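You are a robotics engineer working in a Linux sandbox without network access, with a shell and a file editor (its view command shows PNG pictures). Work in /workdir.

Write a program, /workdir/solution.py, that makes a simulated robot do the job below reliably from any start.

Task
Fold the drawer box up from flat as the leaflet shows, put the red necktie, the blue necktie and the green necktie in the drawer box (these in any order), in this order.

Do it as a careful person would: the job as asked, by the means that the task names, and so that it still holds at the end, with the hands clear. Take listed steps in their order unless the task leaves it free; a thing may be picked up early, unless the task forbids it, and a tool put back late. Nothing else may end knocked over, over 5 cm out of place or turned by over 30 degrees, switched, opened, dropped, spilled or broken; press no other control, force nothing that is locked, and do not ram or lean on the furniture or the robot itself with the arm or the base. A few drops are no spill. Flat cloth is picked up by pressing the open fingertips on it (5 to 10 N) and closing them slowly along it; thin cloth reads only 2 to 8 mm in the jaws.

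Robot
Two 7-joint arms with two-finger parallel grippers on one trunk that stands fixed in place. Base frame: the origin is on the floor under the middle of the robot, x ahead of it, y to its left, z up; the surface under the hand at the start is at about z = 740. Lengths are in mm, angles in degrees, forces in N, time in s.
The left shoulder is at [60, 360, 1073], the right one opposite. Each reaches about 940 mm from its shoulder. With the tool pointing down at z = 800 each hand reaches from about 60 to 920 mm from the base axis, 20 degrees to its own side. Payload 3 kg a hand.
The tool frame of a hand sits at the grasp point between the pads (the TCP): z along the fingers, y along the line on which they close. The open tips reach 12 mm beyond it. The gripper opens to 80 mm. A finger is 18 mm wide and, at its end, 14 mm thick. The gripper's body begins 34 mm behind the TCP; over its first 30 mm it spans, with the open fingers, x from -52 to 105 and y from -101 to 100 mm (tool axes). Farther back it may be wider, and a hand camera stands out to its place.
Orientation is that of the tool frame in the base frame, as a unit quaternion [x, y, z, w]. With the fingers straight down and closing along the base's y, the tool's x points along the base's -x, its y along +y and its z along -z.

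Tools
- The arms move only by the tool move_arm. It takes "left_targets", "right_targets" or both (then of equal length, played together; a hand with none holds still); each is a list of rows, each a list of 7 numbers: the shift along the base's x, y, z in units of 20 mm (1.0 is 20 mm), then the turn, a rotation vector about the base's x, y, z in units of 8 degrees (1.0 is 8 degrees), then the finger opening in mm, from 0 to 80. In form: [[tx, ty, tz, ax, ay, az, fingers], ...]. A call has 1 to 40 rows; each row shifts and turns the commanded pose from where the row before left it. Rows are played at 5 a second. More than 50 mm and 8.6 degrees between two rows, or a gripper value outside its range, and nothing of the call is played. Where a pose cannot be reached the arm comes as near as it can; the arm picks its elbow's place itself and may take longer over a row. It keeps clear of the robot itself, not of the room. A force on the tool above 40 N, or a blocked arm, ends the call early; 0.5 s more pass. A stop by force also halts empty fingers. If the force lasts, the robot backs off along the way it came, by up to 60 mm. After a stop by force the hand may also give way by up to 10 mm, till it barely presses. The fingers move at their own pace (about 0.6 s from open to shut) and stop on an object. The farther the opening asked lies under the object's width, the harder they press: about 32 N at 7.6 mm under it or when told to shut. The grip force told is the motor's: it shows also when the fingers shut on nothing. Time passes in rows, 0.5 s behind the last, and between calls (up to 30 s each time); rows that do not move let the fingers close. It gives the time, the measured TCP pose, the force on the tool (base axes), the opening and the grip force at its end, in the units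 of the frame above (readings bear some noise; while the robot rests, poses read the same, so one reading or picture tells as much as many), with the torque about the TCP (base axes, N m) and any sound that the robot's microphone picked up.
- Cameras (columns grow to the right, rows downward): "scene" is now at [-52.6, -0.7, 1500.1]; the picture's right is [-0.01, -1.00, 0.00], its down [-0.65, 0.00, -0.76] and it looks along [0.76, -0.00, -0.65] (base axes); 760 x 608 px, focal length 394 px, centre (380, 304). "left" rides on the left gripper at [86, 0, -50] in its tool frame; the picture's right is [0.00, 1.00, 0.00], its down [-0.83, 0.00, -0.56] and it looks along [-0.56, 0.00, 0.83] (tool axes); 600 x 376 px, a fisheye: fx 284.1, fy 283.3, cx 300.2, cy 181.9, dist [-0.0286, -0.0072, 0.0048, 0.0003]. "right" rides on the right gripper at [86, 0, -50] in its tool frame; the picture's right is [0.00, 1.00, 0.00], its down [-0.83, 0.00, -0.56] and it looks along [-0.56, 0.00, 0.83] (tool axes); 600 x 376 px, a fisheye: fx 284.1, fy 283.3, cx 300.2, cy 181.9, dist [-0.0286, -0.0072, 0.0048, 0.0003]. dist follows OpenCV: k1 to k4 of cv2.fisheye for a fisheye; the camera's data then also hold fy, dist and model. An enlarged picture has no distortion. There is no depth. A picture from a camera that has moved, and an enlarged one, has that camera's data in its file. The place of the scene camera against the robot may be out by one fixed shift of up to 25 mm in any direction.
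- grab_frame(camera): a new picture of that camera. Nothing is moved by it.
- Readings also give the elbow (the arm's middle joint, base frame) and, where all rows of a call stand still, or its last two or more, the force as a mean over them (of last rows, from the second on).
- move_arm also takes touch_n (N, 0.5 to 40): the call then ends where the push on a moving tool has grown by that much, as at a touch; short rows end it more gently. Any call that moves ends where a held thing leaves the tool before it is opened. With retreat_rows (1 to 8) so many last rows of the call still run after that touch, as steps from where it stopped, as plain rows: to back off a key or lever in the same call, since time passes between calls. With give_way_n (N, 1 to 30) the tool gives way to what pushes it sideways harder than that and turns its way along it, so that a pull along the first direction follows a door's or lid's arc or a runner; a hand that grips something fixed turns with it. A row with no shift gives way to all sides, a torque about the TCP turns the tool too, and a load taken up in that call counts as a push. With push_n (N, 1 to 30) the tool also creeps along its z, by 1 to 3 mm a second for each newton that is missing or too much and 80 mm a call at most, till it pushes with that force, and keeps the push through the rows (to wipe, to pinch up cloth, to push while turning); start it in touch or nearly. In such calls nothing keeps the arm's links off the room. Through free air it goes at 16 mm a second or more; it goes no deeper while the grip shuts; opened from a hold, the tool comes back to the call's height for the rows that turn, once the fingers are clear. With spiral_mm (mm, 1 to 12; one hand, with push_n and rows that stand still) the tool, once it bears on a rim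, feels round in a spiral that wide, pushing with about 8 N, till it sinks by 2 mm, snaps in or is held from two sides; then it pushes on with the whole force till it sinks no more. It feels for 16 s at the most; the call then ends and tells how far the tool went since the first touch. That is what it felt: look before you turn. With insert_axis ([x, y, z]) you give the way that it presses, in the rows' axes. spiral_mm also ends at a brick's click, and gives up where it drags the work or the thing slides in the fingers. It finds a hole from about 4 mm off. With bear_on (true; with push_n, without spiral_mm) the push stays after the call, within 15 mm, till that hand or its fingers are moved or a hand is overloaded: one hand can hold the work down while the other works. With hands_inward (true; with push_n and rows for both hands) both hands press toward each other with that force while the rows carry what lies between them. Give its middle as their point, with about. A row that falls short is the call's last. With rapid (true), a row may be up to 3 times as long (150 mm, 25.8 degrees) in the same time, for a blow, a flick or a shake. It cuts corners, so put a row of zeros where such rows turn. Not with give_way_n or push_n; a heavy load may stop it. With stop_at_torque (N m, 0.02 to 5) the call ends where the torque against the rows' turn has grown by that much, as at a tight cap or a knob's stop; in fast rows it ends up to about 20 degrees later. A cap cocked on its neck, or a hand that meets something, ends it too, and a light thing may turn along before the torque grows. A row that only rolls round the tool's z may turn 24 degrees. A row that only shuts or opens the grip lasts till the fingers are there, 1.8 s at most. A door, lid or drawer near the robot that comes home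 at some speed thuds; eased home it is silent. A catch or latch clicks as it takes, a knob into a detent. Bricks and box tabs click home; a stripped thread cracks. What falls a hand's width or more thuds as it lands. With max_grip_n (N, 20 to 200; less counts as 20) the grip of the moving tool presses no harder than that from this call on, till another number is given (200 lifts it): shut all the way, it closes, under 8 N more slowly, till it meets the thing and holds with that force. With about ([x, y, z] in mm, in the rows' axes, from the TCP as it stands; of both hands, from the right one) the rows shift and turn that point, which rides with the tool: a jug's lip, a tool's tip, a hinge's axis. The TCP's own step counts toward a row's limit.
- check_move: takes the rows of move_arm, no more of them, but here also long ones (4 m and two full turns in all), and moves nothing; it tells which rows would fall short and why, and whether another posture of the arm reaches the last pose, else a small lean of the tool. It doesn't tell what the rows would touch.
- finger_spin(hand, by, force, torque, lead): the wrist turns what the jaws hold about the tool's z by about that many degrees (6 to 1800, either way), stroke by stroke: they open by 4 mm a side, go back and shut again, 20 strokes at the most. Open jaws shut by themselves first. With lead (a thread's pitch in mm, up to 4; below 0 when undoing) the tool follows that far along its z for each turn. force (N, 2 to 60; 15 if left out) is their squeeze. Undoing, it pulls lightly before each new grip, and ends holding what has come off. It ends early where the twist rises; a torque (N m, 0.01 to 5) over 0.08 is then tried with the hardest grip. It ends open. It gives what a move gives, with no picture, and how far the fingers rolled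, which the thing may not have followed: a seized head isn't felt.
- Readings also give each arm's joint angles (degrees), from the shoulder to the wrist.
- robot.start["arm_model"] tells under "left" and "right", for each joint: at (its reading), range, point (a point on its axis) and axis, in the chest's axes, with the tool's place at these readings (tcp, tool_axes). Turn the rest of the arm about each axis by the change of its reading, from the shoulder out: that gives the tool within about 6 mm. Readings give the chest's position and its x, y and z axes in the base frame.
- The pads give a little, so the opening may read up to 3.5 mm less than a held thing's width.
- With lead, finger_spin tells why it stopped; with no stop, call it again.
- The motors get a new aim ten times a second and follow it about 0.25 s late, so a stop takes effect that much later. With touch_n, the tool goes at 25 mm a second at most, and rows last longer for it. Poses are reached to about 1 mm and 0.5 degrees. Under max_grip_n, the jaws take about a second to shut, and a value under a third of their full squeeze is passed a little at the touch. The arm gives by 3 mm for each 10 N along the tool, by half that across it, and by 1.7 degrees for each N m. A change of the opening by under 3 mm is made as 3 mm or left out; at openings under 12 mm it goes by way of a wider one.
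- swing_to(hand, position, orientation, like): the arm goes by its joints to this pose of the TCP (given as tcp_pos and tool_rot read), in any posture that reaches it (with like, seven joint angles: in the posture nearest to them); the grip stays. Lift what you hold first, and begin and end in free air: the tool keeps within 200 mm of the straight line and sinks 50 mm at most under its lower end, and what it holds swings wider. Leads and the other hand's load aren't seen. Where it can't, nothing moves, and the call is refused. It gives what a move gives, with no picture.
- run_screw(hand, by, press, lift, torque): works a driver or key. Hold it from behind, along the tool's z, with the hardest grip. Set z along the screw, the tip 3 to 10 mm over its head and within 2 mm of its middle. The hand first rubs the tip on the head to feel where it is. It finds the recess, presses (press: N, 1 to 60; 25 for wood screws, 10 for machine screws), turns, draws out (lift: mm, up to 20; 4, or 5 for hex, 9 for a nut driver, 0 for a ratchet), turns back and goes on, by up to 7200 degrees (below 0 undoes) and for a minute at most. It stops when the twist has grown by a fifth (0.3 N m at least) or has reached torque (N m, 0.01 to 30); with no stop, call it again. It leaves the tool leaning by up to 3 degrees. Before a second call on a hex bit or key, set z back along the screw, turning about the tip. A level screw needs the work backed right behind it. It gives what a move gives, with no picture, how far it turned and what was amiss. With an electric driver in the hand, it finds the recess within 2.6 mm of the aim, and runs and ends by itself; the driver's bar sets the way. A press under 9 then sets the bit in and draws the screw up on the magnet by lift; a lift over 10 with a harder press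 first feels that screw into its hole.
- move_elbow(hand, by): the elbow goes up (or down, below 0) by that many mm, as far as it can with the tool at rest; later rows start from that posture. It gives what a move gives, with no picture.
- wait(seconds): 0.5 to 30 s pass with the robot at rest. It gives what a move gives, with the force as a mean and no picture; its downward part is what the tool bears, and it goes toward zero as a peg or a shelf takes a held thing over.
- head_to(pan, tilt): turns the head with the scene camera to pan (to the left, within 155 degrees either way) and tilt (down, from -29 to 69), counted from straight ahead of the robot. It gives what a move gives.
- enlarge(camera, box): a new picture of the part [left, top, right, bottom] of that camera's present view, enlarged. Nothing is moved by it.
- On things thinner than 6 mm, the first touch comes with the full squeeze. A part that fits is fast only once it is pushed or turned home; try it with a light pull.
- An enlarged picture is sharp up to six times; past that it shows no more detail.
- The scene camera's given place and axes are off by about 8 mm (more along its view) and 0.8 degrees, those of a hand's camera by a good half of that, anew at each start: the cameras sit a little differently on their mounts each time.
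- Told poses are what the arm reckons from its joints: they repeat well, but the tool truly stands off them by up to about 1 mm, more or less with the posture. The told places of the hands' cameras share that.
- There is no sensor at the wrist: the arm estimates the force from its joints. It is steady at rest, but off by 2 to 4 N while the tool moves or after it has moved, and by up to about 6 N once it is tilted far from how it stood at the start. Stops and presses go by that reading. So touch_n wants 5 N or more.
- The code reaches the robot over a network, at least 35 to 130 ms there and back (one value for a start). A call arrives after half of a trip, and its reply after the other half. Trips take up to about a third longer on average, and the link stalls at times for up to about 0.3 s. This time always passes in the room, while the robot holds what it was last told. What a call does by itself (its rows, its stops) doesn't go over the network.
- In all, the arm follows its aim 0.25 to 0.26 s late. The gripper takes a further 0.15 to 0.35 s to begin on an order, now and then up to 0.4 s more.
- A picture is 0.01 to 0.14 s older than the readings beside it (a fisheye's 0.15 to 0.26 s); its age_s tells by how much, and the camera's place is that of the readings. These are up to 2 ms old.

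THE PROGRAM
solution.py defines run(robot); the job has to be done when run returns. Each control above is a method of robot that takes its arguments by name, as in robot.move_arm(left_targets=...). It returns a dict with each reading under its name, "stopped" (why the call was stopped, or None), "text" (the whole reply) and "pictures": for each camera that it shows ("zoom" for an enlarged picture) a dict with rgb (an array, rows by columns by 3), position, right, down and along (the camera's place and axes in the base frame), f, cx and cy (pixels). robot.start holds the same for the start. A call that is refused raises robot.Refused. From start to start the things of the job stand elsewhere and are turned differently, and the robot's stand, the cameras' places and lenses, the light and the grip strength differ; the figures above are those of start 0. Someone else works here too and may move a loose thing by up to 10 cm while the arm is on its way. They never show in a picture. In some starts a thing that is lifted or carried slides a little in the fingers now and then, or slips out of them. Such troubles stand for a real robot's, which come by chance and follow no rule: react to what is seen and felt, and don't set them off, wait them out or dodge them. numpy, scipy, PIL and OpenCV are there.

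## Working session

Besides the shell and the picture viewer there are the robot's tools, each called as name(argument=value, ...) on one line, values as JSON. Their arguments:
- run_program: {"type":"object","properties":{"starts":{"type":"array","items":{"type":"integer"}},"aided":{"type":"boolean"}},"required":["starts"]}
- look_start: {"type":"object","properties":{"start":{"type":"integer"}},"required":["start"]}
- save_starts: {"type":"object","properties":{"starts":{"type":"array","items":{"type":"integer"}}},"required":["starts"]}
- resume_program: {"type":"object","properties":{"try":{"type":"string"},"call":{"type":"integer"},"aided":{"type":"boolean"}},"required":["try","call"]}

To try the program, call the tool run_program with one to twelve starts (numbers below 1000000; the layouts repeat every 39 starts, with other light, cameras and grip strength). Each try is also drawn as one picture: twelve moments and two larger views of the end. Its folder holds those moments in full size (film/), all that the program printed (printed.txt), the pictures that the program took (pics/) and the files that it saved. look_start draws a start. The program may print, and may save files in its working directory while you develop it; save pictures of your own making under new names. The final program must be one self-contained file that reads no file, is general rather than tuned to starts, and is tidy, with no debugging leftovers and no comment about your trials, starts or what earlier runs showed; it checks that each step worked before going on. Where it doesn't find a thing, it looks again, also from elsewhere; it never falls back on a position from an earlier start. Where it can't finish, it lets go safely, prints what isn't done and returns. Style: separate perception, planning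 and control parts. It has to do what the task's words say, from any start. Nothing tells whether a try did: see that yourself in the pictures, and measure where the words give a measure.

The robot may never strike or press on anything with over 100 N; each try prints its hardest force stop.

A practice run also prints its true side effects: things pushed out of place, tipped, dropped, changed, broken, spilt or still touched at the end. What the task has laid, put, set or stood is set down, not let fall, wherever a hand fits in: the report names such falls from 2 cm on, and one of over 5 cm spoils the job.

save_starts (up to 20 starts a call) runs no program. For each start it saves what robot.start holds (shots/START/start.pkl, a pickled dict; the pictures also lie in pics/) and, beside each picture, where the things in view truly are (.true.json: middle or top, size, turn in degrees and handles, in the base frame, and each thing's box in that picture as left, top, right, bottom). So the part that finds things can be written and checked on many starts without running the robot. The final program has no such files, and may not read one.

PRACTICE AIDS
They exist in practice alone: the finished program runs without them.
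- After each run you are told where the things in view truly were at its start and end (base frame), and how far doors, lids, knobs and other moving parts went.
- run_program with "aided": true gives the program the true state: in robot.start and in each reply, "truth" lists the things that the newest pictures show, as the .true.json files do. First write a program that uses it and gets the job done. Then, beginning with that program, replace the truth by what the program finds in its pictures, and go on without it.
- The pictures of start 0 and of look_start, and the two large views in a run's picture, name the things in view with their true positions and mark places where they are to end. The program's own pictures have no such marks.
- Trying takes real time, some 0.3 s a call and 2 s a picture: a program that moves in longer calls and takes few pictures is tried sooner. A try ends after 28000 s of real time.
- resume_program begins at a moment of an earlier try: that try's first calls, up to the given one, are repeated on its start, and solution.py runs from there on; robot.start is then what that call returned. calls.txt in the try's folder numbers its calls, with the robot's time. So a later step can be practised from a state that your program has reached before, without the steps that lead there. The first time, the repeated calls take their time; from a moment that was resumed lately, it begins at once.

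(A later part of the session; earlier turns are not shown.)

run_program(starts=[16,29,38,36,31,25,8,21,26,35], aided=true)

```text
start 16: the program ran to its end; ended at 881 s after 411 calls; force stops 1, the hardest at 44 N; side effects: none; picture: runs/050_start16/film.png
truly, at the start (base frame, mm): drawer box middle [559.0, 384.0, 741.0], turned -92.0 degrees; necktie middle [582.0, -170.0, 776.0], turned 119.0 degrees; drawer box inside top [563.0, 383.0, 743.0], turned -92.0 degrees; necktie middle [538.0, -90.0, 776.0], turned -171.0 degrees; necktie middle [493.0, -9.0, 776.0], turned -101.0 degrees; necktie board middle [538.0, -90.0, 744.0], turned 29.0 degrees; drawer box front wall middle [456.0, 387.0, 741.0], turned to 0.0 degrees (shut 90.0, open 0.0); drawer box right front ear middle [452.0, 230.0, 741.0], turned to 0.0 degrees (shut 90.0, open 0.0); drawer box right inner wall middle [551.0, 155.0, 741.0], turned to 0.0 degrees (shut 90.0, open 0.0); drawer box left front ear middle [463.0, 544.0, 741.0], turned to 0.0 degrees (shut 90.0, open 0.0); drawer box right outer wall middle [554.0, 224.0, 741.0], turned to 0.0 degrees (shut 90.0, open 0.0); drawer box right wall top middle [553.0, 189.0, 741.0], turned to 0.0 degrees (shut 90.0, open 0.0); drawer box left outer wall middle [565.0, 543.0, 741.0], turned to 0.0 degrees (shut 90.0, open 0.0); drawer box back wall middle [662.0, 380.0, 741.0], turned to 0.0 degrees (shut 90.0, open 0.0); drawer box left wall top middle [566.0, 578.0, 741.0], turned to 0.0 degrees (shut 90.0, open 0.0); drawer box right back ear middle [656.0, 223.0, 741.0], turned to 0.0 degrees (shut 90.0, open 0.0)
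truly, at the end (base frame, mm): drawer box middle [473.0, 338.0, 741.0], turned 90.0 degrees; necktie middle [582.0, -170.0, 776.0], turned 119.0 degrees; drawer box inside top [469.0, 338.0, 743.0], turned 90.0 degrees; necktie middle [538.0, -90.0, 776.0], turned -171.0 degrees; necktie middle [493.0, -9.0, 776.0], turned -101.0 degrees; drawer box right inner wall middle [474.0, 485.0, 823.0], turned to -2.0 degrees (shut 90.0, open 0.0); drawer box right wall top middle [474.0, 504.0, 794.0], turned to 72.8 degrees (shut 90.0, open 0.0); drawer box right back ear middle [435.0, 464.0, 772.0], turned to 87.6 degrees (shut 90.0, open 0.0); drawer box right outer wall middle [474.0, 486.0, 766.0], turned to 51.2 degrees (shut 90.0, open 0.0); drawer box right front ear middle [513.0, 464.0, 772.0], turned to 87.3 degrees (shut 90.0, open 0.0); drawer box back wall middle [402.0, 338.0, 773.0], turned to 90.2 degrees (shut 90.0, open 0.0); drawer box front wall middle [545.0, 337.0, 773.0], turned to 89.8 degrees (shut 90.0, open 0.0)
truly, parts that move: drawer box front wall turns from 90 (shut) to 0 (open) degrees: 0 at the start, 0 to 129.6 on the way, 89.8 at the end; drawer box right front ear turns from 90 (shut) to 0 (open) degrees: 0 at the start, -0.2 to 144.7 on the way, 87.3 at the end; drawer box right inner wall turns from 90 (shut) to 0 (open) degrees: 0 at the start, -14.9 to 38.9 on the way, -2 at the end; drawer box left front ear turns from 90 (shut) to 0 (open) degrees: 0 at the start, -0.1 to 144.8 on the way, 89.6 at the end; drawer box right outer wall turns from 90 (shut) to 0 (open) degrees: 0 at the start, -0.2 to 90.4 on the way, 51.2 at the end; drawer box right wall top turns from 90 (shut) to 0 (open) degrees: 0 at the start, -0.2 to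 124.9 on the way, 72.8 at the end; drawer box left outer wall turns from 90 (shut) to 0 (open) degrees: 0 at the start, -0.6 to 91.3 on the way, 89.6 at the end; drawer box back wall turns from 90 (shut) to 0 (open) degrees: 0 at the start, 0 to 135.6 on the way, 90.2 at the end
fold a long wall up: the right hand fell short
fold a long wall up: the right hand fell short
lock an end wall: stopped in row 27 (left hand): the force on the tool passed its limit at 44 N (the readings are from after the stop); the commanded pose is now the measured one
lock an end wall: the left hand fell short
lock an end wall: the left hand fell short
lock an end wall: the left hand fell short
lock an end wall: the left hand fell short
Stopped: could not lock an end wall. Not done: lock both end walls, put the neckties in the box
END 410 878.4 473,338,741 y-180 t0 bw90 fw90 lbe90? lfe90? liw89? low90? lwt90? rbe88 rfe87 riw-2 row51 rwt73 [[582.0, -170.0, 776.0], [538.0, -90.0, 776.0], [493.0, -9.0, 776.0]]

start 29: the program ran to its end; ended at 888 s after 433 calls; force stops 0; side effects: none; picture: runs/050_start29/film.png
truly, at the start (base frame, mm): drawer box middle [644.0, 349.0, 741.0], turned 55.0 degrees; necktie middle [597.0, -159.0, 776.0], turned 46.0 degrees; drawer box inside top [640.0, 351.0, 743.0], turned 55.0 degrees; necktie middle [661.0, -92.0, 776.0], turned 116.0 degrees; necktie middle [724.0, -26.0, 776.0], turned -174.0 degrees; drawer box left back ear middle [470.0, 279.0, 741.0], turned to 0.0 degrees (shut 90.0, open 0.0); drawer box back wall middle [559.0, 408.0, 741.0], turned to 0.0 degrees (shut 90.0, open 0.0); drawer box left outer wall middle [551.0, 218.0, 741.0], turned to 0.0 degrees (shut 90.0, open 0.0); drawer box left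 wall top middle [531.0, 190.0, 741.0], turned to 0.0 degrees (shut 90.0, open 0.0); drawer box left inner wall middle [512.0, 162.0, 741.0], turned to 0.0 degrees (shut 90.0, open 0.0); drawer box left front ear middle [636.0, 162.0, 741.0], turned to 0.0 degrees (shut 90.0, open 0.0); drawer box right back ear middle [651.0, 536.0, 741.0], turned to 0.0 degrees (shut 90.0, open 0.0); drawer box front wall middle [728.0, 290.0, 741.0], turned to 0.0 degrees (shut 90.0, open 0.0); drawer box right outer wall middle [736.0, 480.0, 741.0], turned to 0.0 degrees (shut 90.0, open 0.0); necktie board middle [661.0, -92.0, 744.0], turned -44.0 degrees; small folded red t-shirt middle [620.0, 408.0, 611.0], turned -89.0 degrees
truly, at the end (base frame, mm): drawer box middle [544.0, 191.0, 741.0], turned -90.0 degrees; necktie middle [543.0, 111.0, 770.0], turned 45.0 degrees; drawer box inside top [548.0, 191.0, 743.0], turned -90.0 degrees; necktie middle [543.0, 174.0, 770.0], turned 117.0 degrees; necktie middle [544.0, 238.0, 770.0], turned -173.0 degrees; drawer box left front ear middle [505.0, 316.0, 772.0], turned to 89.6 degrees (shut 90.0, open 0.0); drawer box left wall top middle [544.0, 316.0, 804.0], turned to 90.5 degrees (shut 90.0, open 0.0); drawer box left outer wall middle [545.0, 319.0, 773.0], turned to 89.6 degrees (shut 90.0, open 0.0); drawer box left inner wall middle [544.0, 312.0, 773.0], turned to 88.9 degrees (shut 90.0, open 0.0)
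truly, parts that move: drawer box left back ear turns from 90 (shut) to 0 (open) degrees: 0 at the start, -0.2 to 145.1 on the way, 89.6 at the end; drawer box back wall turns from 90 (shut) to 0 (open) degrees: 0 at the start, 0 to 118.3 on the way, 89.8 at the end; drawer box left outer wall turns from 90 (shut) to 0 (open) degrees: 0 at the start, -0.3 to 90.4 on the way, 89.6 at the end; drawer box left wall top turns from 90 (shut) to 0 (open) degrees: 0 at the start, -0.2 to 98.4 on the way, 90.5 at the end; drawer box left inner wall turns from 90 (shut) to 0 (open) degrees: 0 at the start, 0 to 109.9 on the way, 88.9 at the end; drawer box left front ear turns from 90 (shut) to 0 (open) degrees: 0 at the start, -0.3 to 144.6 on the way, 89.6 at the end; drawer box right back ear turns from 90 (shut) to 0 (open) degrees: 0 at the start, -0.3 to 144.9 on the way, 89.6 at the end; drawer box front wall turns from 90 (shut) to 0 (open) degrees: 0 at the start, 0 to 132.9 on the way, 90.1 at the end
reach the edge: the left hand has not got the wall
put the red necktie in the box: the right hand lost its hold
END 432 885.2 544,191,741 y0 t0 bw90? fw90? lbe90? lfe90 liw89 low90 lwt90 rbe90? rfe90? riw89? row90? rwt90? [[543.0, 111.0, 770.0], [543.0, 174.0, 770.0], [544.0, 238.0, 770.0]]

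start 38: the program ran to its end; ended at 778 s after 368 calls; force stops 0; side effects: none; picture: runs/050_start38/film.png
truly, at the start (base frame, mm): drawer box middle [712.0, 377.0, 741.0], turned -74.0 degrees; necktie middle [611.0, -47.0, 776.0], turned 1.0 degrees; drawer box inside top [715.0, 378.0, 743.0], turned -74.0 degrees; necktie middle [703.0, -45.0, 776.0], turned 71.0 degrees; necktie middle [795.0, -43.0, 776.0], turned 141.0 degrees; drawer box front wall middle [612.0, 350.0, 741.0], turned to 0.0 degrees (shut 90.0, open 0.0); drawer box left front ear middle [571.0, 501.0, 741.0], turned to 0.0 degrees (shut 90.0, open 0.0); drawer box right front ear middle [656.0, 198.0, 741.0], turned to 0.0 degrees (shut 90.0, open 0.0); drawer box left outer wall middle [669.0, 531.0, 741.0], turned to 0.0 degrees (shut 90.0, open 0.0); drawer box left wall top middle [659.0, 565.0, 741.0], turned to 0.0 degrees (shut 90.0, open 0.0); drawer box left inner wall middle [650.0, 598.0, 741.0], turned to 0.0 degrees (shut 90.0, open 0.0); drawer box right outer wall middle [754.0, 223.0, 741.0], turned to 0.0 degrees (shut 90.0, open 0.0); drawer box right wall top middle [764.0, 190.0, 741.0], turned to 0.0 degrees (shut 90.0, open 0.0); drawer box back wall middle [811.0, 405.0, 741.0], turned to 0.0 degrees (shut 90.0, open 0.0); small folded red t-shirt middle [670.0, 408.0, 611.0], turned -89.0 degrees
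truly, at the end (base frame, mm): drawer box middle [594.0, 172.0, 741.0], turned 90.0 degrees; necktie middle [593.0, 91.0, 770.0], turned 1.0 degrees; drawer box inside top [590.0, 172.0, 743.0], turned 90.0 degrees; necktie middle [593.0, 158.0, 770.0], turned 86.0 degrees; necktie middle [592.0, 221.0, 770.0], turned -158.0 degrees
truly, parts that move: drawer box front wall turns from 90 (shut) to 0 (open) degrees: 0 at the start, 0 to 130.4 on the way, 89.9 at the end; drawer box left front ear turns from 90 (shut) to 0 (open) degrees: 0 at the start, -0.5 to 144.9 on the way, 89.6 at the end; drawer box right front ear turns from 90 (shut) to 0 (open) degrees: 0 at the start, 0 to 145.5 on the way, 89.6 at the end; drawer box left outer wall turns from 90 (shut) to 0 (open) degrees: 0 at the start, -0.1 to 91.6 on the way, 89.6 at the end; drawer box left wall top turns from 90 (shut) to 0 (open) degrees: 0 at the start, -0.2 to 92.7 on the way, 90.7 at the end; drawer box left inner wall turns from 90 (shut) to 0 (open) degrees: 0 at the start, 0 to 109.8 on the way, 88.7 at the end; drawer box right outer wall turns from 90 (shut) to 0 (open) degrees: 0 at the start, -0.3 to 90.4 on the way, 89.6 at the end; drawer box right wall top turns from 90 (shut) to 0 (open) degrees: 0 at the start, -0.2 to 98.2 on the way, 90.5 at the end
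END 367 774.8 594,172,741 y-180 t0 bw90? fw90? lbe90? lfe90? liw89? low90? lwt91? rbe90? rfe90? riw89? row90? rwt90? [[593.0, 91.0, 770.0], [593.0, 158.0, 770.0], [592.0, 221.0, 770.0]]

start 36: the program ran to its end; ended at 303 s after 147 calls; force stops 0; side effects: none; picture: runs/050_start36/film.png
truly, at the start (base frame, mm): drawer box middle [714.0, 327.0, 741.0], turned -81.0 degrees; necktie middle [691.0, 2.0, 776.0], turned -79.0 degrees; drawer box inside top [718.0, 327.0, 743.0], turned -81.0 degrees; necktie middle [708.0, -88.0, 776.0], turned -9.0 degrees; necktie middle [725.0, -179.0, 776.0], turned 61.0 degrees; necktie board middle [708.0, -88.0, 744.0], turned -169.0 degrees; drawer box front wall middle [612.0, 311.0, 741.0], turned to 0.0 degrees (shut 90.0, open 0.0); drawer box right front ear middle [637.0, 156.0, 741.0], turned to 0.0 degrees (shut 90.0, open 0.0); drawer box left front ear middle [590.0, 467.0, 741.0], turned to 0.0 degrees (shut 90.0, open 0.0); drawer box right outer wall middle [738.0, 168.0, 741.0], turned to 0.0 degrees (shut 90.0, open 0.0)
truly, at the end (base frame, mm): drawer box middle [616.0, 314.0, 741.0], turned -76.0 degrees; necktie middle [691.0, 2.0, 776.0], turned -79.0 degrees; drawer box inside top [620.0, 315.0, 743.0], turned -76.0 degrees; necktie middle [708.0, -88.0, 776.0], turned -9.0 degrees; necktie middle [725.0, -179.0, 776.0], turned 61.0 degrees; drawer box left front ear middle [483.0, 443.0, 754.0], turned to -0.0 degrees (shut 90.0, open 0.0); drawer box left inner wall middle [561.0, 537.0, 742.0], turned to -0.0 degrees (shut 90.0, open 0.0); drawer box left wall top middle [570.0, 503.0, 742.0], turned to 0.0 degrees (shut 90.0, open 0.0); drawer box left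 outer wall middle [578.0, 470.0, 742.0], turned to 0.1 degrees (shut 90.0, open 0.0); drawer box left back ear middle [677.0, 491.0, 742.0], turned to 0.1 degrees (shut 90.0, open 0.0)
truly, parts that move: drawer box front wall turns from 90 (shut) to 0 (open) degrees: 0 at the start, 0 to 25.2 on the way, 25 at the end; drawer box right front ear turns from 90 (shut) to 0 (open) degrees: 0 at the start, 0 to 0 on the way, -0 at the end; drawer box left front ear turns from 90 (shut) to 0 (open) degrees: 0 at the start, 0 to 0 on the way, -0 at the end; drawer box right outer wall turns from 90 (shut) to 0 (open) degrees: 0 at the start, 0 to 0.3 on the way, 0 at the end; drawer box left inner wall turns from 90 (shut) to 0 (open) degrees: 0 at the start, 0 to 0 on the way, -0 at the end; drawer box left wall top turns from 90 (shut) to 0 (open) degrees: 0 at the start, 0 to 0 on the way, 0 at the end; drawer box right wall top turns from 90 (shut) to 0 (open) degrees: 0 at the start, 0 to 0 on the way, 0 at the end; drawer box right inner wall turns from 90 (shut) to 0 (open) degrees: 0 at the start, 0 to 0 on the way, 0 at the end
Stopped: could not fold a long wall up. Not done: fold the long walls up, fold the four ears in, lock both end walls, put the neckties in the box
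END 146 300.0 616,314,741 y14 t0 fw25? [[691.0, 2.0, 776.0], [708.0, -88.0, 776.0], [725.0, -179.0, 776.0]]

start 31: the program ran to its end; ended at 749 s after 347 calls; force stops 0; side effects: none; picture: runs/050_start31/film.png
truly, at the start (base frame, mm): drawer box middle [613.0, 390.0, 741.0], turned -93.0 degrees; necktie middle [560.0, -168.0, 776.0], turned 49.0 degrees; drawer box inside top [617.0, 390.0, 743.0], turned -93.0 degrees; necktie middle [620.0, -98.0, 776.0], turned 119.0 degrees; necktie middle [679.0, -28.0, 776.0], turned -171.0 degrees; necktie board middle [620.0, -98.0, 744.0], turned -41.0 degrees; drawer box front wall middle [510.0, 397.0, 741.0], turned to 0.0 degrees (shut 90.0, open 0.0); drawer box right front ear middle [502.0, 239.0, 741.0], turned to 0.0 degrees (shut 90.0, open 0.0); drawer box right outer wall middle [603.0, 231.0, 741.0], turned to 0.0 degrees (shut 90.0, open 0.0); small yellow t-shirt middle [856.0, -173.0, 751.0], its own corners (two of the hem, then the upper outer ends) [[828.0, -65.0, 754.0], [904.0, -65.0, 748.0], [923.0, -143.0, 749.0], [791.0, -145.0, 751.0]], the middle of its top edge [851.0, -63.0, 750.0], 27% lying open; drawer box right wall top middle [601.0, 196.0, 741.0], turned to 0.0 degrees (shut 90.0, open 0.0); drawer box right inner wall middle [599.0, 162.0, 741.0], turned to 0.0 degrees (shut 90.0, open 0.0); drawer box back wall middle [716.0, 384.0, 741.0], turned to 0.0 degrees (shut 90.0, open 0.0); drawer box right back ear middle [705.0, 227.0, 741.0], turned to 0.0 degrees (shut 90.0, open 0.0); drawer box left front ear middle [521.0, 553.0, 741.0], turned to 0.0 degrees (shut 90.0, open 0.0); drawer box left outer wall middle [622.0, 550.0, 741.0], turned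 to 0.0 degrees (shut 90.0, open 0.0)
truly, at the end (base frame, mm): drawer box middle [499.0, 240.0, 741.0], turned 90.0 degrees; necktie middle [498.0, 160.0, 770.0], turned 49.0 degrees; drawer box inside top [495.0, 240.0, 743.0], turned 90.0 degrees; necktie middle [498.0, 224.0, 770.0], turned 119.0 degrees; necktie middle [499.0, 287.0, 770.0], turned -171.0 degrees; drawer box right wall top middle [499.0, 365.0, 804.0], turned to 90.8 degrees (shut 90.0, open 0.0); drawer box right back ear middle [460.0, 365.0, 772.0], turned to 89.6 degrees (shut 90.0, open 0.0); drawer box right outer wall middle [499.0, 368.0, 773.0], turned to 89.6 degrees (shut 90.0, open 0.0); drawer box right inner wall middle [499.0, 361.0, 773.0], turned to 88.6 degrees (shut 90.0, open 0.0); drawer box right front ear middle [538.0, 365.0, 772.0], turned to 89.6 degrees (shut 90.0, open 0.0)
truly, parts that move: drawer box front wall turns from 90 (shut) to 0 (open) degrees: 0 at the start, 0 to 128.9 on the way, 89.9 at the end; drawer box right front ear turns from 90 (shut) to 0 (open) degrees: 0 at the start, 0 to 145.2 on the way, 89.6 at the end; drawer box right outer wall turns from 90 (shut) to 0 (open) degrees: 0 at the start, -0.2 to 90.4 on the way, 89.6 at the end; drawer box right wall top turns from 90 (shut) to 0 (open) degrees: 0 at the start, -0.2 to 98.9 on the way, 90.8 at the end; drawer box right inner wall turns from 90 (shut) to 0 (open) degrees: 0 at the start, 0 to 109.7 on the way, 88.6 at the end; drawer box back wall turns from 90 (shut) to 0 (open) degrees: 0 at the start, 0 to 130.1 on the way, 90.1 at the end; drawer box right back ear turns from 90 (shut) to 0 (open) degrees: 0 at the start, 0 to 145.1 on the way, 89.6 at the end; drawer box left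 front ear turns from 90 (shut) to 0 (open) degrees: 0 at the start, -0.5 to 144.9 on the way, 89.6 at the end
END 346 745.9 499,240,741 y-180 t0 bw90? fw90? lbe90? lfe90? liw89? low90? lwt90? rbe90 rfe90 riw89 row90 rwt91 [[498.0, 160.0, 770.0], [498.0, 224.0, 770.0], [499.0, 287.0, 770.0]]

start 25: the program ran to its end; ended at 761 s after 359 calls; force stops 0; side effects: none; picture: runs/050_start25/film.png
truly, at the start (base frame, mm): drawer box middle [613.0, 362.0, 741.0], turned -93.0 degrees; necktie middle [601.0, -15.0, 776.0], turned -105.0 degrees; drawer box inside top [617.0, 362.0, 743.0], turned -93.0 degrees; necktie middle [577.0, -104.0, 776.0], turned -35.0 degrees; necktie middle [552.0, -193.0, 776.0], turned 35.0 degrees; necktie board middle [577.0, -104.0, 744.0], turned 165.0 degrees; small yellow t-shirt middle [856.0, -173.0, 751.0], its own corners (two of the hem, then the upper outer ends) [[828.0, -65.0, 754.0], [904.0, -65.0, 748.0], [923.0, -143.0, 749.0], [791.0, -145.0, 751.0]], the middle of its top edge [851.0, -63.0, 750.0], 27% lying open; drawer box front wall middle [510.0, 368.0, 741.0], turned to 0.0 degrees (shut 90.0, open 0.0); drawer box left front ear middle [520.0, 525.0, 741.0], turned to 0.0 degrees (shut 90.0, open 0.0); drawer box left outer wall middle [622.0, 522.0, 741.0], turned to 0.0 degrees (shut 90.0, open 0.0); drawer box left wall top middle [624.0, 557.0, 741.0], turned to 0.0 degrees (shut 90.0, open 0.0); drawer box back wall middle [716.0, 356.0, 741.0], turned to 0.0 degrees (shut 90.0, open 0.0); drawer box left inner wall middle [626.0, 591.0, 741.0], turned to 0.0 degrees (shut 90.0, open 0.0); drawer box left back ear middle [723.0, 514.0, 741.0], turned to 0.0 degrees (shut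 90.0, open 0.0); drawer box right front ear middle [502.0, 211.0, 741.0], turned to 0.0 degrees (shut 90.0, open 0.0); drawer box right outer wall middle [603.0, 203.0, 741.0], turned to 0.0 degrees (shut 90.0, open 0.0)
truly, at the end (base frame, mm): drawer box middle [493.0, 229.0, 741.0], turned 90.0 degrees; necktie middle [493.0, 277.0, 770.0], turned -105.0 degrees; drawer box inside top [489.0, 229.0, 743.0], turned 90.0 degrees; necktie middle [493.0, 214.0, 770.0], turned -35.0 degrees; necktie middle [493.0, 149.0, 770.0], turned 35.0 degrees; drawer box right wall top middle [493.0, 354.0, 805.0], turned to 90.2 degrees (shut 90.0, open 0.0); drawer box right back ear middle [454.0, 354.0, 772.0], turned to 89.6 degrees (shut 90.0, open 0.0); drawer box right outer wall middle [493.0, 357.0, 773.0], turned to 89.6 degrees (shut 90.0, open 0.0); drawer box right inner wall middle [493.0, 350.0, 773.0], turned to 89.1 degrees (shut 90.0, open 0.0); drawer box right front ear middle [532.0, 354.0, 772.0], turned to 89.6 degrees (shut 90.0, open 0.0)
truly, parts that move: drawer box front wall turns from 90 (shut) to 0 (open) degrees: 0 at the start, 0 to 118 on the way, 89.7 at the end; drawer box left front ear turns from 90 (shut) to 0 (open) degrees: 0 at the start, 0 to 145.9 on the way, 89.6 at the end; drawer box left outer wall turns from 90 (shut) to 0 (open) degrees: 0 at the start, -1.7 to 91.8 on the way, 89.6 at the end; drawer box left wall top turns from 90 (shut) to 0 (open) degrees: 0 at the start, -0.2 to 88.8 on the way, 88.7 at the end; drawer box back wall turns from 90 (shut) to 0 (open) degrees: 0 at the start, 0 to 120.3 on the way, 89.9 at the end; drawer box left inner wall turns from 90 (shut) to 0 (open) degrees: 0 at the start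, 0 to 110.9 on the way, 90.6 at the end; drawer box left back ear turns from 90 (shut) to 0 (open) degrees: 0 at the start, -0.5 to 144.9 on the way, 89.6 at the end; drawer box right front ear turns from 90 (shut) to 0 (open) degrees: 0 at the start, -0.4 to 145.2 on the way, 89.6 at the end
END 358 758.4 493,229,741 y-180 t0 bw90? fw90? lbe90? lfe90? liw91? low90? lwt89? rbe90 rfe90 riw89 row90 rwt90 [[493.0, 277.0, 770.0], [493.0, 214.0, 770.0], [493.0, 149.0, 770.0]]

start 8: the program ran to its end; ended at 245 s after 146 calls; force stops 1, the hardest at 40 N; side effects: none; picture: runs/050_start8/film.png
truly, at the start (base frame, mm): drawer box middle [691.0, 213.0, 741.0], turned 102.0 degrees; necktie middle [751.0, -269.0, 776.0], turned -174.0 degrees; drawer box inside top [687.0, 213.0, 743.0], turned 102.0 degrees; necktie middle [659.0, -279.0, 776.0], turned -104.0 degrees; necktie middle [568.0, -289.0, 776.0], turned -34.0 degrees; drawer box back wall middle [591.0, 191.0, 741.0], turned to 0.0 degrees (shut 90.0, open 0.0); necktie board middle [659.0, -279.0, 744.0], turned 96.0 degrees; drawer box left back ear middle [625.0, 38.0, 741.0], turned to 0.0 degrees (shut 90.0, open 0.0); drawer box right back ear middle [558.0, 345.0, 741.0], turned to 0.0 degrees (shut 90.0, open 0.0); drawer box left outer wall middle [725.0, 57.0, 741.0], turned to 0.0 degrees (shut 90.0, open 0.0); drawer box right outer wall middle [657.0, 370.0, 741.0], turned to 0.0 degrees (shut 90.0, open 0.0); drawer box left wall top middle [733.0, 23.0, 741.0], turned to 0.0 degrees (shut 90.0, open 0.0); drawer box right wall top middle [650.0, 404.0, 741.0], turned to 0.0 degrees (shut 90.0, open 0.0); drawer box front wall middle [792.0, 235.0, 741.0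], turned to 0.0 degrees (shut 90.0, open 0.0); drawer box left inner wall middle [740.0, -11.0, 741.0], turned to 0.0 degrees (shut 90.0, open 0.0); drawer box right inner wall middle [643.0, 437.0, 741.0], turned to 0.0 degrees (shut 90.0, open 0.0)
truly, at the end (base frame, mm): drawer box middle [699.0, 233.0, 742.0], turned 102.0 degrees; necktie middle [751.0, -269.0, 776.0], turned -174.0 degrees; drawer box inside top [695.0, 232.0, 743.0], turned 102.0 degrees; necktie middle [659.0, -279.0, 776.0], turned -104.0 degrees; necktie middle [568.0, -289.0, 776.0], turned -34.0 degrees; necktie board middle [659.0, -279.0, 744.0], turned 96.0 degrees; drawer box right back ear middle [577.0, 367.0, 765.0], turned to 0.0 degrees (shut 90.0, open 0.0); drawer box right inner wall middle [650.0, 457.0, 742.0], turned to 0.0 degrees (shut 90.0, open 0.0)
truly, parts that move: drawer box back wall turns from 90 (shut) to 0 (open) degrees: 0 at the start, 0 to 111.5 on the way, 51.7 at the end; drawer box left back ear turns from 90 (shut) to 0 (open) degrees: 0 at the start, 0 to 0 on the way, -0 at the end; drawer box right back ear turns from 90 (shut) to 0 (open) degrees: 0 at the start, 0 to 0 on the way, 0 at the end; drawer box left outer wall turns from 90 (shut) to 0 (open) degrees: 0 at the start, 0 to 0 on the way, -0 at the end; drawer box right outer wall turns from 90 (shut) to 0 (open) degrees: 0 at the start, 0 to 0.1 on the way, -0 at the end; drawer box left wall top turns from 90 (shut) to 0 (open) degrees: 0 at the start, 0 to 0 on the way, 0 at the end; drawer box right wall top turns from 90 (shut) to 0 (open) degrees: 0 at the start, 0 to 0 on the way, 0 at the end; drawer box front wall turns from 90 (shut) to 0 (open) degrees: 0 at the start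, 0 to 0.4 on the way, -0 at the end
fold a long wall up: stopped in row 32 (left hand): the force on the tool passed its limit at 40 N (the readings are from after the stop); the commanded pose is now the measured one
turn the box: the left hand has not got the wall
turn the box: the left hand has not got the wall
turn the box: the left hand has not got the wall
turn the box: the left hand has not got the wall
Stopped: could not turn the box. Not done: fold the long walls up, fold the four ears in, lock both end walls, put the neckties in the box
END 145 242.3 699,233,742 y-168 t0 bw52? [[751.0, -269.0, 776.0], [659.0, -279.0, 776.0], [568.0, -289.0, 776.0]]

start 21: the program ran to its end; ended at 749 s after 339 calls; force stops 1, the hardest at 40 N; side effects: none; picture: runs/050_start21/film.png
truly, at the start (base frame, mm): drawer box middle [543.0, 206.0, 741.0], turned -87.0 degrees; necktie middle [537.0, -153.0, 776.0], turned -75.0 degrees; drawer box inside top [547.0, 207.0, 743.0], turned -87.0 degrees; necktie middle [561.0, -242.0, 776.0], turned -5.0 degrees; necktie middle [585.0, -331.0, 776.0], turned 65.0 degrees; drawer box front wall middle [440.0, 201.0, 741.0], turned to 0.0 degrees (shut 90.0, open 0.0); necktie board middle [561.0, -242.0, 744.0], turned -165.0 degrees; drawer box left front ear middle [432.0, 358.0, 741.0], turned to 0.0 degrees (shut 90.0, open 0.0); drawer box left outer wall middle [534.0, 366.0, 741.0], turned to 0.0 degrees (shut 90.0, open 0.0); drawer box back wall middle [646.0, 212.0, 741.0], turned to 0.0 degrees (shut 90.0, open 0.0); drawer box left wall top middle [532.0, 401.0, 741.0], turned to 0.0 degrees (shut 90.0, open 0.0); drawer box right front ear middle [450.0, 44.0, 741.0], turned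 to 0.0 degrees (shut 90.0, open 0.0); drawer box right outer wall middle [552.0, 47.0, 741.0], turned to 0.0 degrees (shut 90.0, open 0.0); drawer box left back ear middle [635.0, 369.0, 741.0], turned to 0.0 degrees (shut 90.0, open 0.0); drawer box left inner wall middle [530.0, 435.0, 741.0], turned to 0.0 degrees (shut 90.0, open 0.0); drawer box right wall top middle [553.0, 12.0, 741.0], turned to 0.0 degrees (shut 90.0, open 0.0)
truly, at the end (base frame, mm): drawer box middle [495.0, 196.0, 741.0], turned 90.0 degrees; necktie middle [496.0, 246.0, 770.0], turned -75.0 degrees; drawer box inside top [491.0, 196.0, 743.0], turned 90.0 degrees; necktie middle [494.0, 183.0, 770.0], turned -5.0 degrees; necktie middle [493.0, 116.0, 770.0], turned 65.0 degrees; necktie board middle [561.0, -242.0, 744.0], turned -165.0 degrees; drawer box right wall top middle [496.0, 321.0, 804.0], turned to 90.5 degrees (shut 90.0, open 0.0); drawer box right back ear middle [457.0, 321.0, 772.0], turned to 89.6 degrees (shut 90.0, open 0.0); drawer box right outer wall middle [496.0, 324.0, 773.0], turned to 89.6 degrees (shut 90.0, open 0.0); drawer box right inner wall middle [496.0, 317.0, 773.0], turned to 88.8 degrees (shut 90.0, open 0.0); drawer box right front ear middle [535.0, 321.0, 772.0], turned to 89.6 degrees (shut 90.0, open 0.0)
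truly, parts that move: drawer box front wall turns from 90 (shut) to 0 (open) degrees: 0 at the start, 0 to 128.2 on the way, 89.8 at the end; drawer box left front ear turns from 90 (shut) to 0 (open) degrees: 0 at the start, 0 to 145.4 on the way, 89.6 at the end; drawer box left outer wall turns from 90 (shut) to 0 (open) degrees: 0 at the start, -0.1 to 91.5 on the way, 89.6 at the end; drawer box back wall turns from 90 (shut) to 0 (open) degrees: 0 at the start, 0 to 129.7 on the way, 90.1 at the end; drawer box left wall top turns from 90 (shut) to 0 (open) degrees: 0 at the start, -0.2 to 98.3 on the way, 90.5 at the end; drawer box right front ear turns from 90 (shut) to 0 (open) degrees: 0 at the start, 0 to 145 on the way, 89.6 at the end; drawer box right outer wall turns from 90 (shut) to 0 (open) degrees: 0 at the start, 0 to 90.4 on the way, 89.6 at the end; drawer box left back ear turns from 90 (shut) to 0 (open) degrees: 0 at the start, -0.2 to 144.7 on the way, 89.6 at the end
move the box: stopped in row 3 (left hand): the force on the tool passed its limit at 40 N (the readings are from after the stop); the commanded pose is now the measured one
END 338 746.1 495,196,741 y-180 t0 bw90? fw90? lbe90? lfe90? liw89? low90? lwt90? rbe90 rfe90 riw89 row90 rwt90 [[496.0, 246.0, 770.0], [494.0, 183.0, 770.0], [493.0, 116.0, 770.0]]

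start 26: the program ran to its end; ended at 714 s after 432 calls; force stops 0; side effects: none; picture: runs/050_start26/film.png
truly, at the start (base frame, mm): drawer box middle [669.0, 128.0, 741.0], turned -124.0 degrees; necktie middle [546.0, -329.0, 776.0], turned 16.0 degrees; drawer box inside top [672.0, 126.0, 743.0], turned -124.0 degrees; necktie middle [635.0, -304.0, 776.0], turned 86.0 degrees; necktie middle [723.0, -279.0, 776.0], turned 156.0 degrees; drawer box front wall middle [583.0, 186.0, 741.0], turned to 0.0 degrees (shut 90.0, open 0.0); drawer box right front ear middle [496.0, 56.0, 741.0], turned to 0.0 degrees (shut 90.0, open 0.0); drawer box right outer wall middle [578.0, -4.0, 741.0], turned to 0.0 degrees (shut 90.0, open 0.0); drawer box right wall top middle [559.0, -33.0, 741.0], turned to 0.0 degrees (shut 90.0, open 0.0); necktie board middle [635.0, -304.0, 744.0], turned -74.0 degrees; drawer box right inner wall middle [539.0, -61.0, 741.0], turned to 0.0 degrees (shut 90.0, open 0.0); drawer box left front ear middle [673.0, 315.0, 741.0], turned to 0.0 degrees (shut 90.0, open 0.0); drawer box back wall middle [754.0, 70.0, 741.0], turned to 0.0 degrees (shut 90.0, open 0.0); drawer box right back ear middle [664.0, -59.0, 741.0], turned to 0.0 degrees (shut 90.0, open 0.0); drawer box left outer wall middle [759.0, 260.0, 741.0], turned to 0.0 degrees (shut 90.0, open 0.0); drawer box left wall top middle [779.0, 289.0, 741.0], turned to 0.0 degrees (shut 90.0, open 0.0)
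truly, at the end (base frame, mm): drawer box middle [530.0, 124.0, 741.0], turned 98.0 degrees; necktie middle [546.0, -329.0, 776.0], turned 16.0 degrees; drawer box inside top [527.0, 123.0, 743.0], turned 98.0 degrees; necktie middle [635.0, -304.0, 776.0], turned 86.0 degrees; necktie middle [723.0, -279.0, 776.0], turned 156.0 degrees; necktie board middle [635.0, -304.0, 744.0], turned -74.0 degrees; drawer box right inner wall middle [497.0, 351.0, 742.0], turned to 0.0 degrees (shut 90.0, open 0.0); drawer box right wall top middle [502.0, 317.0, 742.0], turned to -0.0 degrees (shut 90.0, open 0.0)
truly, parts that move: drawer box front wall turns from 90 (shut) to 0 (open) degrees: 0 at the start, 0 to 117.7 on the way, 54.9 at the end; drawer box right front ear turns from 90 (shut) to 0 (open) degrees: 0 at the start, 0 to 0 on the way, 0 at the end; drawer box right outer wall turns from 90 (shut) to 0 (open) degrees: 0 at the start, 0 to 0.4 on the way, 0 at the end; drawer box right wall top turns from 90 (shut) to 0 (open) degrees: 0 at the start, -0.1 to 0 on the way, -0 at the end; drawer box right inner wall turns from 90 (shut) to 0 (open) degrees: 0 at the start, 0 to 0 on the way, 0 at the end; drawer box left front ear turns from 90 (shut) to 0 (open) degrees: 0 at the start, 0 to 0 on the way, 0 at the end; drawer box back wall turns from 90 (shut) to 0 (open) degrees: 0 at the start, 0 to 23.9 on the way, 21.1 at the end; drawer box right back ear turns from 90 (shut) to 0 (open) degrees: 0 at the start, -0.7 to 0.7 on the way, -0.7 at the end
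reach the edge: the left hand has not got the wall
reach the edge: the left hand has not got the wall
reach the edge: the left hand has not got the wall
reach the edge: the left hand has not got the wall
reach the edge: the left hand has not got the wall
reach the edge: the left hand has not got the wall
reach the edge: the left hand has not got the wall
reach the edge: the left hand has not got the wall
fold a long wall up: could not reach the edge
reach the edge: the left hand has not got the wall
reach the edge: the left hand has not got the wall
reach the edge: the left hand has not got the wall
reach the edge: the left hand has not got the wall
reach the edge: the left hand has not got the wall
reach the edge: the left hand has not got the wall
reach the edge: the left hand has not got the wall
reach the edge: the left hand has not got the wall
fold a long wall up: could not reach the edge
reach the edge: the left hand has not got the wall
reach the edge: the left hand has not got the wall
reach the edge: the left hand has not got the wall
reach the edge: the left hand has not got the wall
reach the edge: the left hand has not got the wall
reach the edge: the left hand has not got the wall
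reach the edge: the left hand has not got the wall
reach the edge: the left hand has not got the wall
fold a long wall up: could not reach the edge
Stopped: could not fold a long wall up. Not done: fold the long walls up, fold the four ears in, lock both end walls, put the neckties in the box
END 431 711.3 530,124,741 y-172 t0 bw21? fw55? [[546.0, -329.0, 776.0], [635.0, -304.0, 776.0], [723.0, -279.0, 776.0]]

start 35: the program ran to its end; ended at 756 s after 349 calls; force stops 0; side effects: none; picture: runs/050_start35/film.png
truly, at the start (base frame, mm): drawer box middle [598.0, 282.0, 741.0], turned -124.0 degrees; necktie middle [494.0, -221.0, 776.0], turned 36.0 degrees; drawer box inside top [601.0, 279.0, 743.0], turned -124.0 degrees; necktie middle [568.0, -166.0, 776.0], turned 106.0 degrees; necktie middle [642.0, -111.0, 776.0], turned 176.0 degrees; drawer box front wall middle [512.0, 339.0, 741.0], turned to 0.0 degrees (shut 90.0, open 0.0); necktie board middle [568.0, -166.0, 744.0], turned -54.0 degrees; drawer box right front ear middle [426.0, 207.0, 741.0], turned to 0.0 degrees (shut 90.0, open 0.0); drawer box right outer wall middle [509.0, 149.0, 741.0], turned to 0.0 degrees (shut 90.0, open 0.0); drawer box back wall middle [684.0, 224.0, 741.0], turned to 0.0 degrees (shut 90.0, open 0.0); drawer box right wall top middle [490.0, 120.0, 741.0], turned to 0.0 degrees (shut 90.0, open 0.0); drawer box left front ear middle [600.0, 469.0, 741.0], turned to 0.0 degrees (shut 90.0, open 0.0); drawer box left outer wall middle [686.0, 415.0, 741.0], turned to 0.0 degrees (shut 90.0, open 0.0); drawer box right back ear middle [595.0, 94.0, 741.0], turned to 0.0 degrees (shut 90.0, open 0.0); drawer box right inner wall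 middle [471.0, 91.0, 741.0], turned to 0.0 degrees (shut 90.0, open 0.0); small yellow t-shirt middle [856.0, -223.0, 751.0], its own corners (two of the hem, then the upper outer ends) [[828.0, -115.0, 754.0], [904.0, -115.0, 748.0], [923.0, -193.0, 749.0], [791.0, -195.0, 751.0]], the middle of its top edge [851.0, -113.0, 750.0], 27% lying open
truly, at the end (base frame, mm): drawer box middle [494.0, 214.0, 741.0], turned 89.0 degrees; necktie middle [492.0, 136.0, 770.0], turned 37.0 degrees; drawer box inside top [490.0, 214.0, 743.0], turned 89.0 degrees; necktie middle [492.0, 198.0, 770.0], turned 106.0 degrees; necktie middle [494.0, 263.0, 770.0], turned 176.0 degrees; drawer box right wall top middle [495.0, 339.0, 805.0], turned to 90.4 degrees (shut 90.0, open 0.0); drawer box right back ear middle [456.0, 339.0, 772.0], turned to 89.6 degrees (shut 90.0, open 0.0); drawer box right outer wall middle [496.0, 342.0, 773.0], turned to 89.6 degrees (shut 90.0, open 0.0); drawer box right inner wall middle [495.0, 335.0, 773.0], turned to 89.0 degrees (shut 90.0, open 0.0); necktie board middle [568.0, -166.0, 744.0], turned -54.0 degrees; drawer box right front ear middle [535.0, 338.0, 772.0], turned to 89.6 degrees (shut 90.0, open 0.0)
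truly, parts that move: drawer box front wall turns from 90 (shut) to 0 (open) degrees: 0 at the start, 0 to 123.5 on the way, 89.6 at the end; drawer box right front ear turns from 90 (shut) to 0 (open) degrees: 0 at the start, -0.1 to 145 on the way, 89.6 at the end; drawer box right outer wall turns from 90 (shut) to 0 (open) degrees: 0 at the start, 0 to 90.4 on the way, 89.6 at the end; drawer box back wall turns from 90 (shut) to 0 (open) degrees: 0 at the start, 0 to 119.7 on the way, 89.9 at the end; drawer box right wall top turns from 90 (shut) to 0 (open) degrees: 0 at the start, -0.2 to 98.3 on the way, 90.4 at the end; drawer box left front ear turns from 90 (shut) to 0 (open) degrees: 0 at the start, 0 to 145.3 on the way, 89.6 at the end; drawer box left outer wall turns from 90 (shut) to 0 (open) degrees: 0 at the start, -0.1 to 91.5 on the way, 89.6 at the end; drawer box right back ear turns from 90 (shut) to 0 (open) degrees: 0 at the start, 0 to 145.2 on the way, 89.6 at the end
END 348 752.9 494,214,741 y179 t0 bw90? fw90? lbe90? lfe90? liw90? low90? lwt90? rbe90 rfe90 riw89 row90 rwt90 [[492.0, 136.0, 770.0], [492.0, 198.0, 770.0], [494.0, 263.0, 770.0]]
```

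```bash
cd /workdir; dev/sum.sh 050
```

```text
050_start16 edge 360.0 sup0.85 err [5.9 1.9 0.6] tie 0 teal 0 slide 2 wall [80, 76] rock 13 refused 0 short 5 work 480 340
050_start21 edge 358.0 sup0.96 err [1.1 2.  0.7] tie 5 teal 0 slide 1 wall [75, 76, 75] rock 18 refused 0 short 0 work 498 200 loading 494 194
050_start25 edge 408.0 sup0.97 err [1.2 1.8 0.6] tie 3 teal 0 slide 2 wall [69, 70, 69] rock 30 refused 0 short 0 work 528 330 loading 494 230
050_start26 edge 458.0 sup0.18 err [5.6 1.6 0.3] tie 0 teal 0 slide 1 wall [69, 24, 68] rock 0 refused 0 short 0
050_start29 edge 458.0 sup0.85 err [6.5 1.  0.7] tie 2 teal 0 slide 4 wall [69, 69, 66, 69, 79] rock 10 refused 0 short 0 work 548 270 loading 544 190
050_start31 edge 410.0 sup0.94 err [1.4 1.2 0.6] tie 1 teal 0 slide 3 wall [76, 76, 76] rock 18 refused 0 short 0 work 500 240 loading 496 230
050_start35 edge 408.0 sup0.94 err [0.9 1.7 0.7] tie 4 teal 0 slide 4 wall [72, 70, 72] rock 10 refused 0 short 0 work 498 210 loading 493 214
050_start36 edge 508.0 sup1.00 err [1.9 1.  0.6] tie 0 teal 0 slide 4 wall [23, 25, 25, 25] rock 0 refused 0 short 0
050_start38 edge 508.0 sup0.97 err [1.9 1.2 0.6] tie 1 teal 0 slide 3 wall [61, 77, 70, 77] rock 10 refused 0 short 0 work 598 300 loading 594 170
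050_start8 edge 508.0 sup0.59 err [0.6 1.3 0.5] tie 0 teal 0 slide 3 wall [65] rock 0 refused 0 short 0
```

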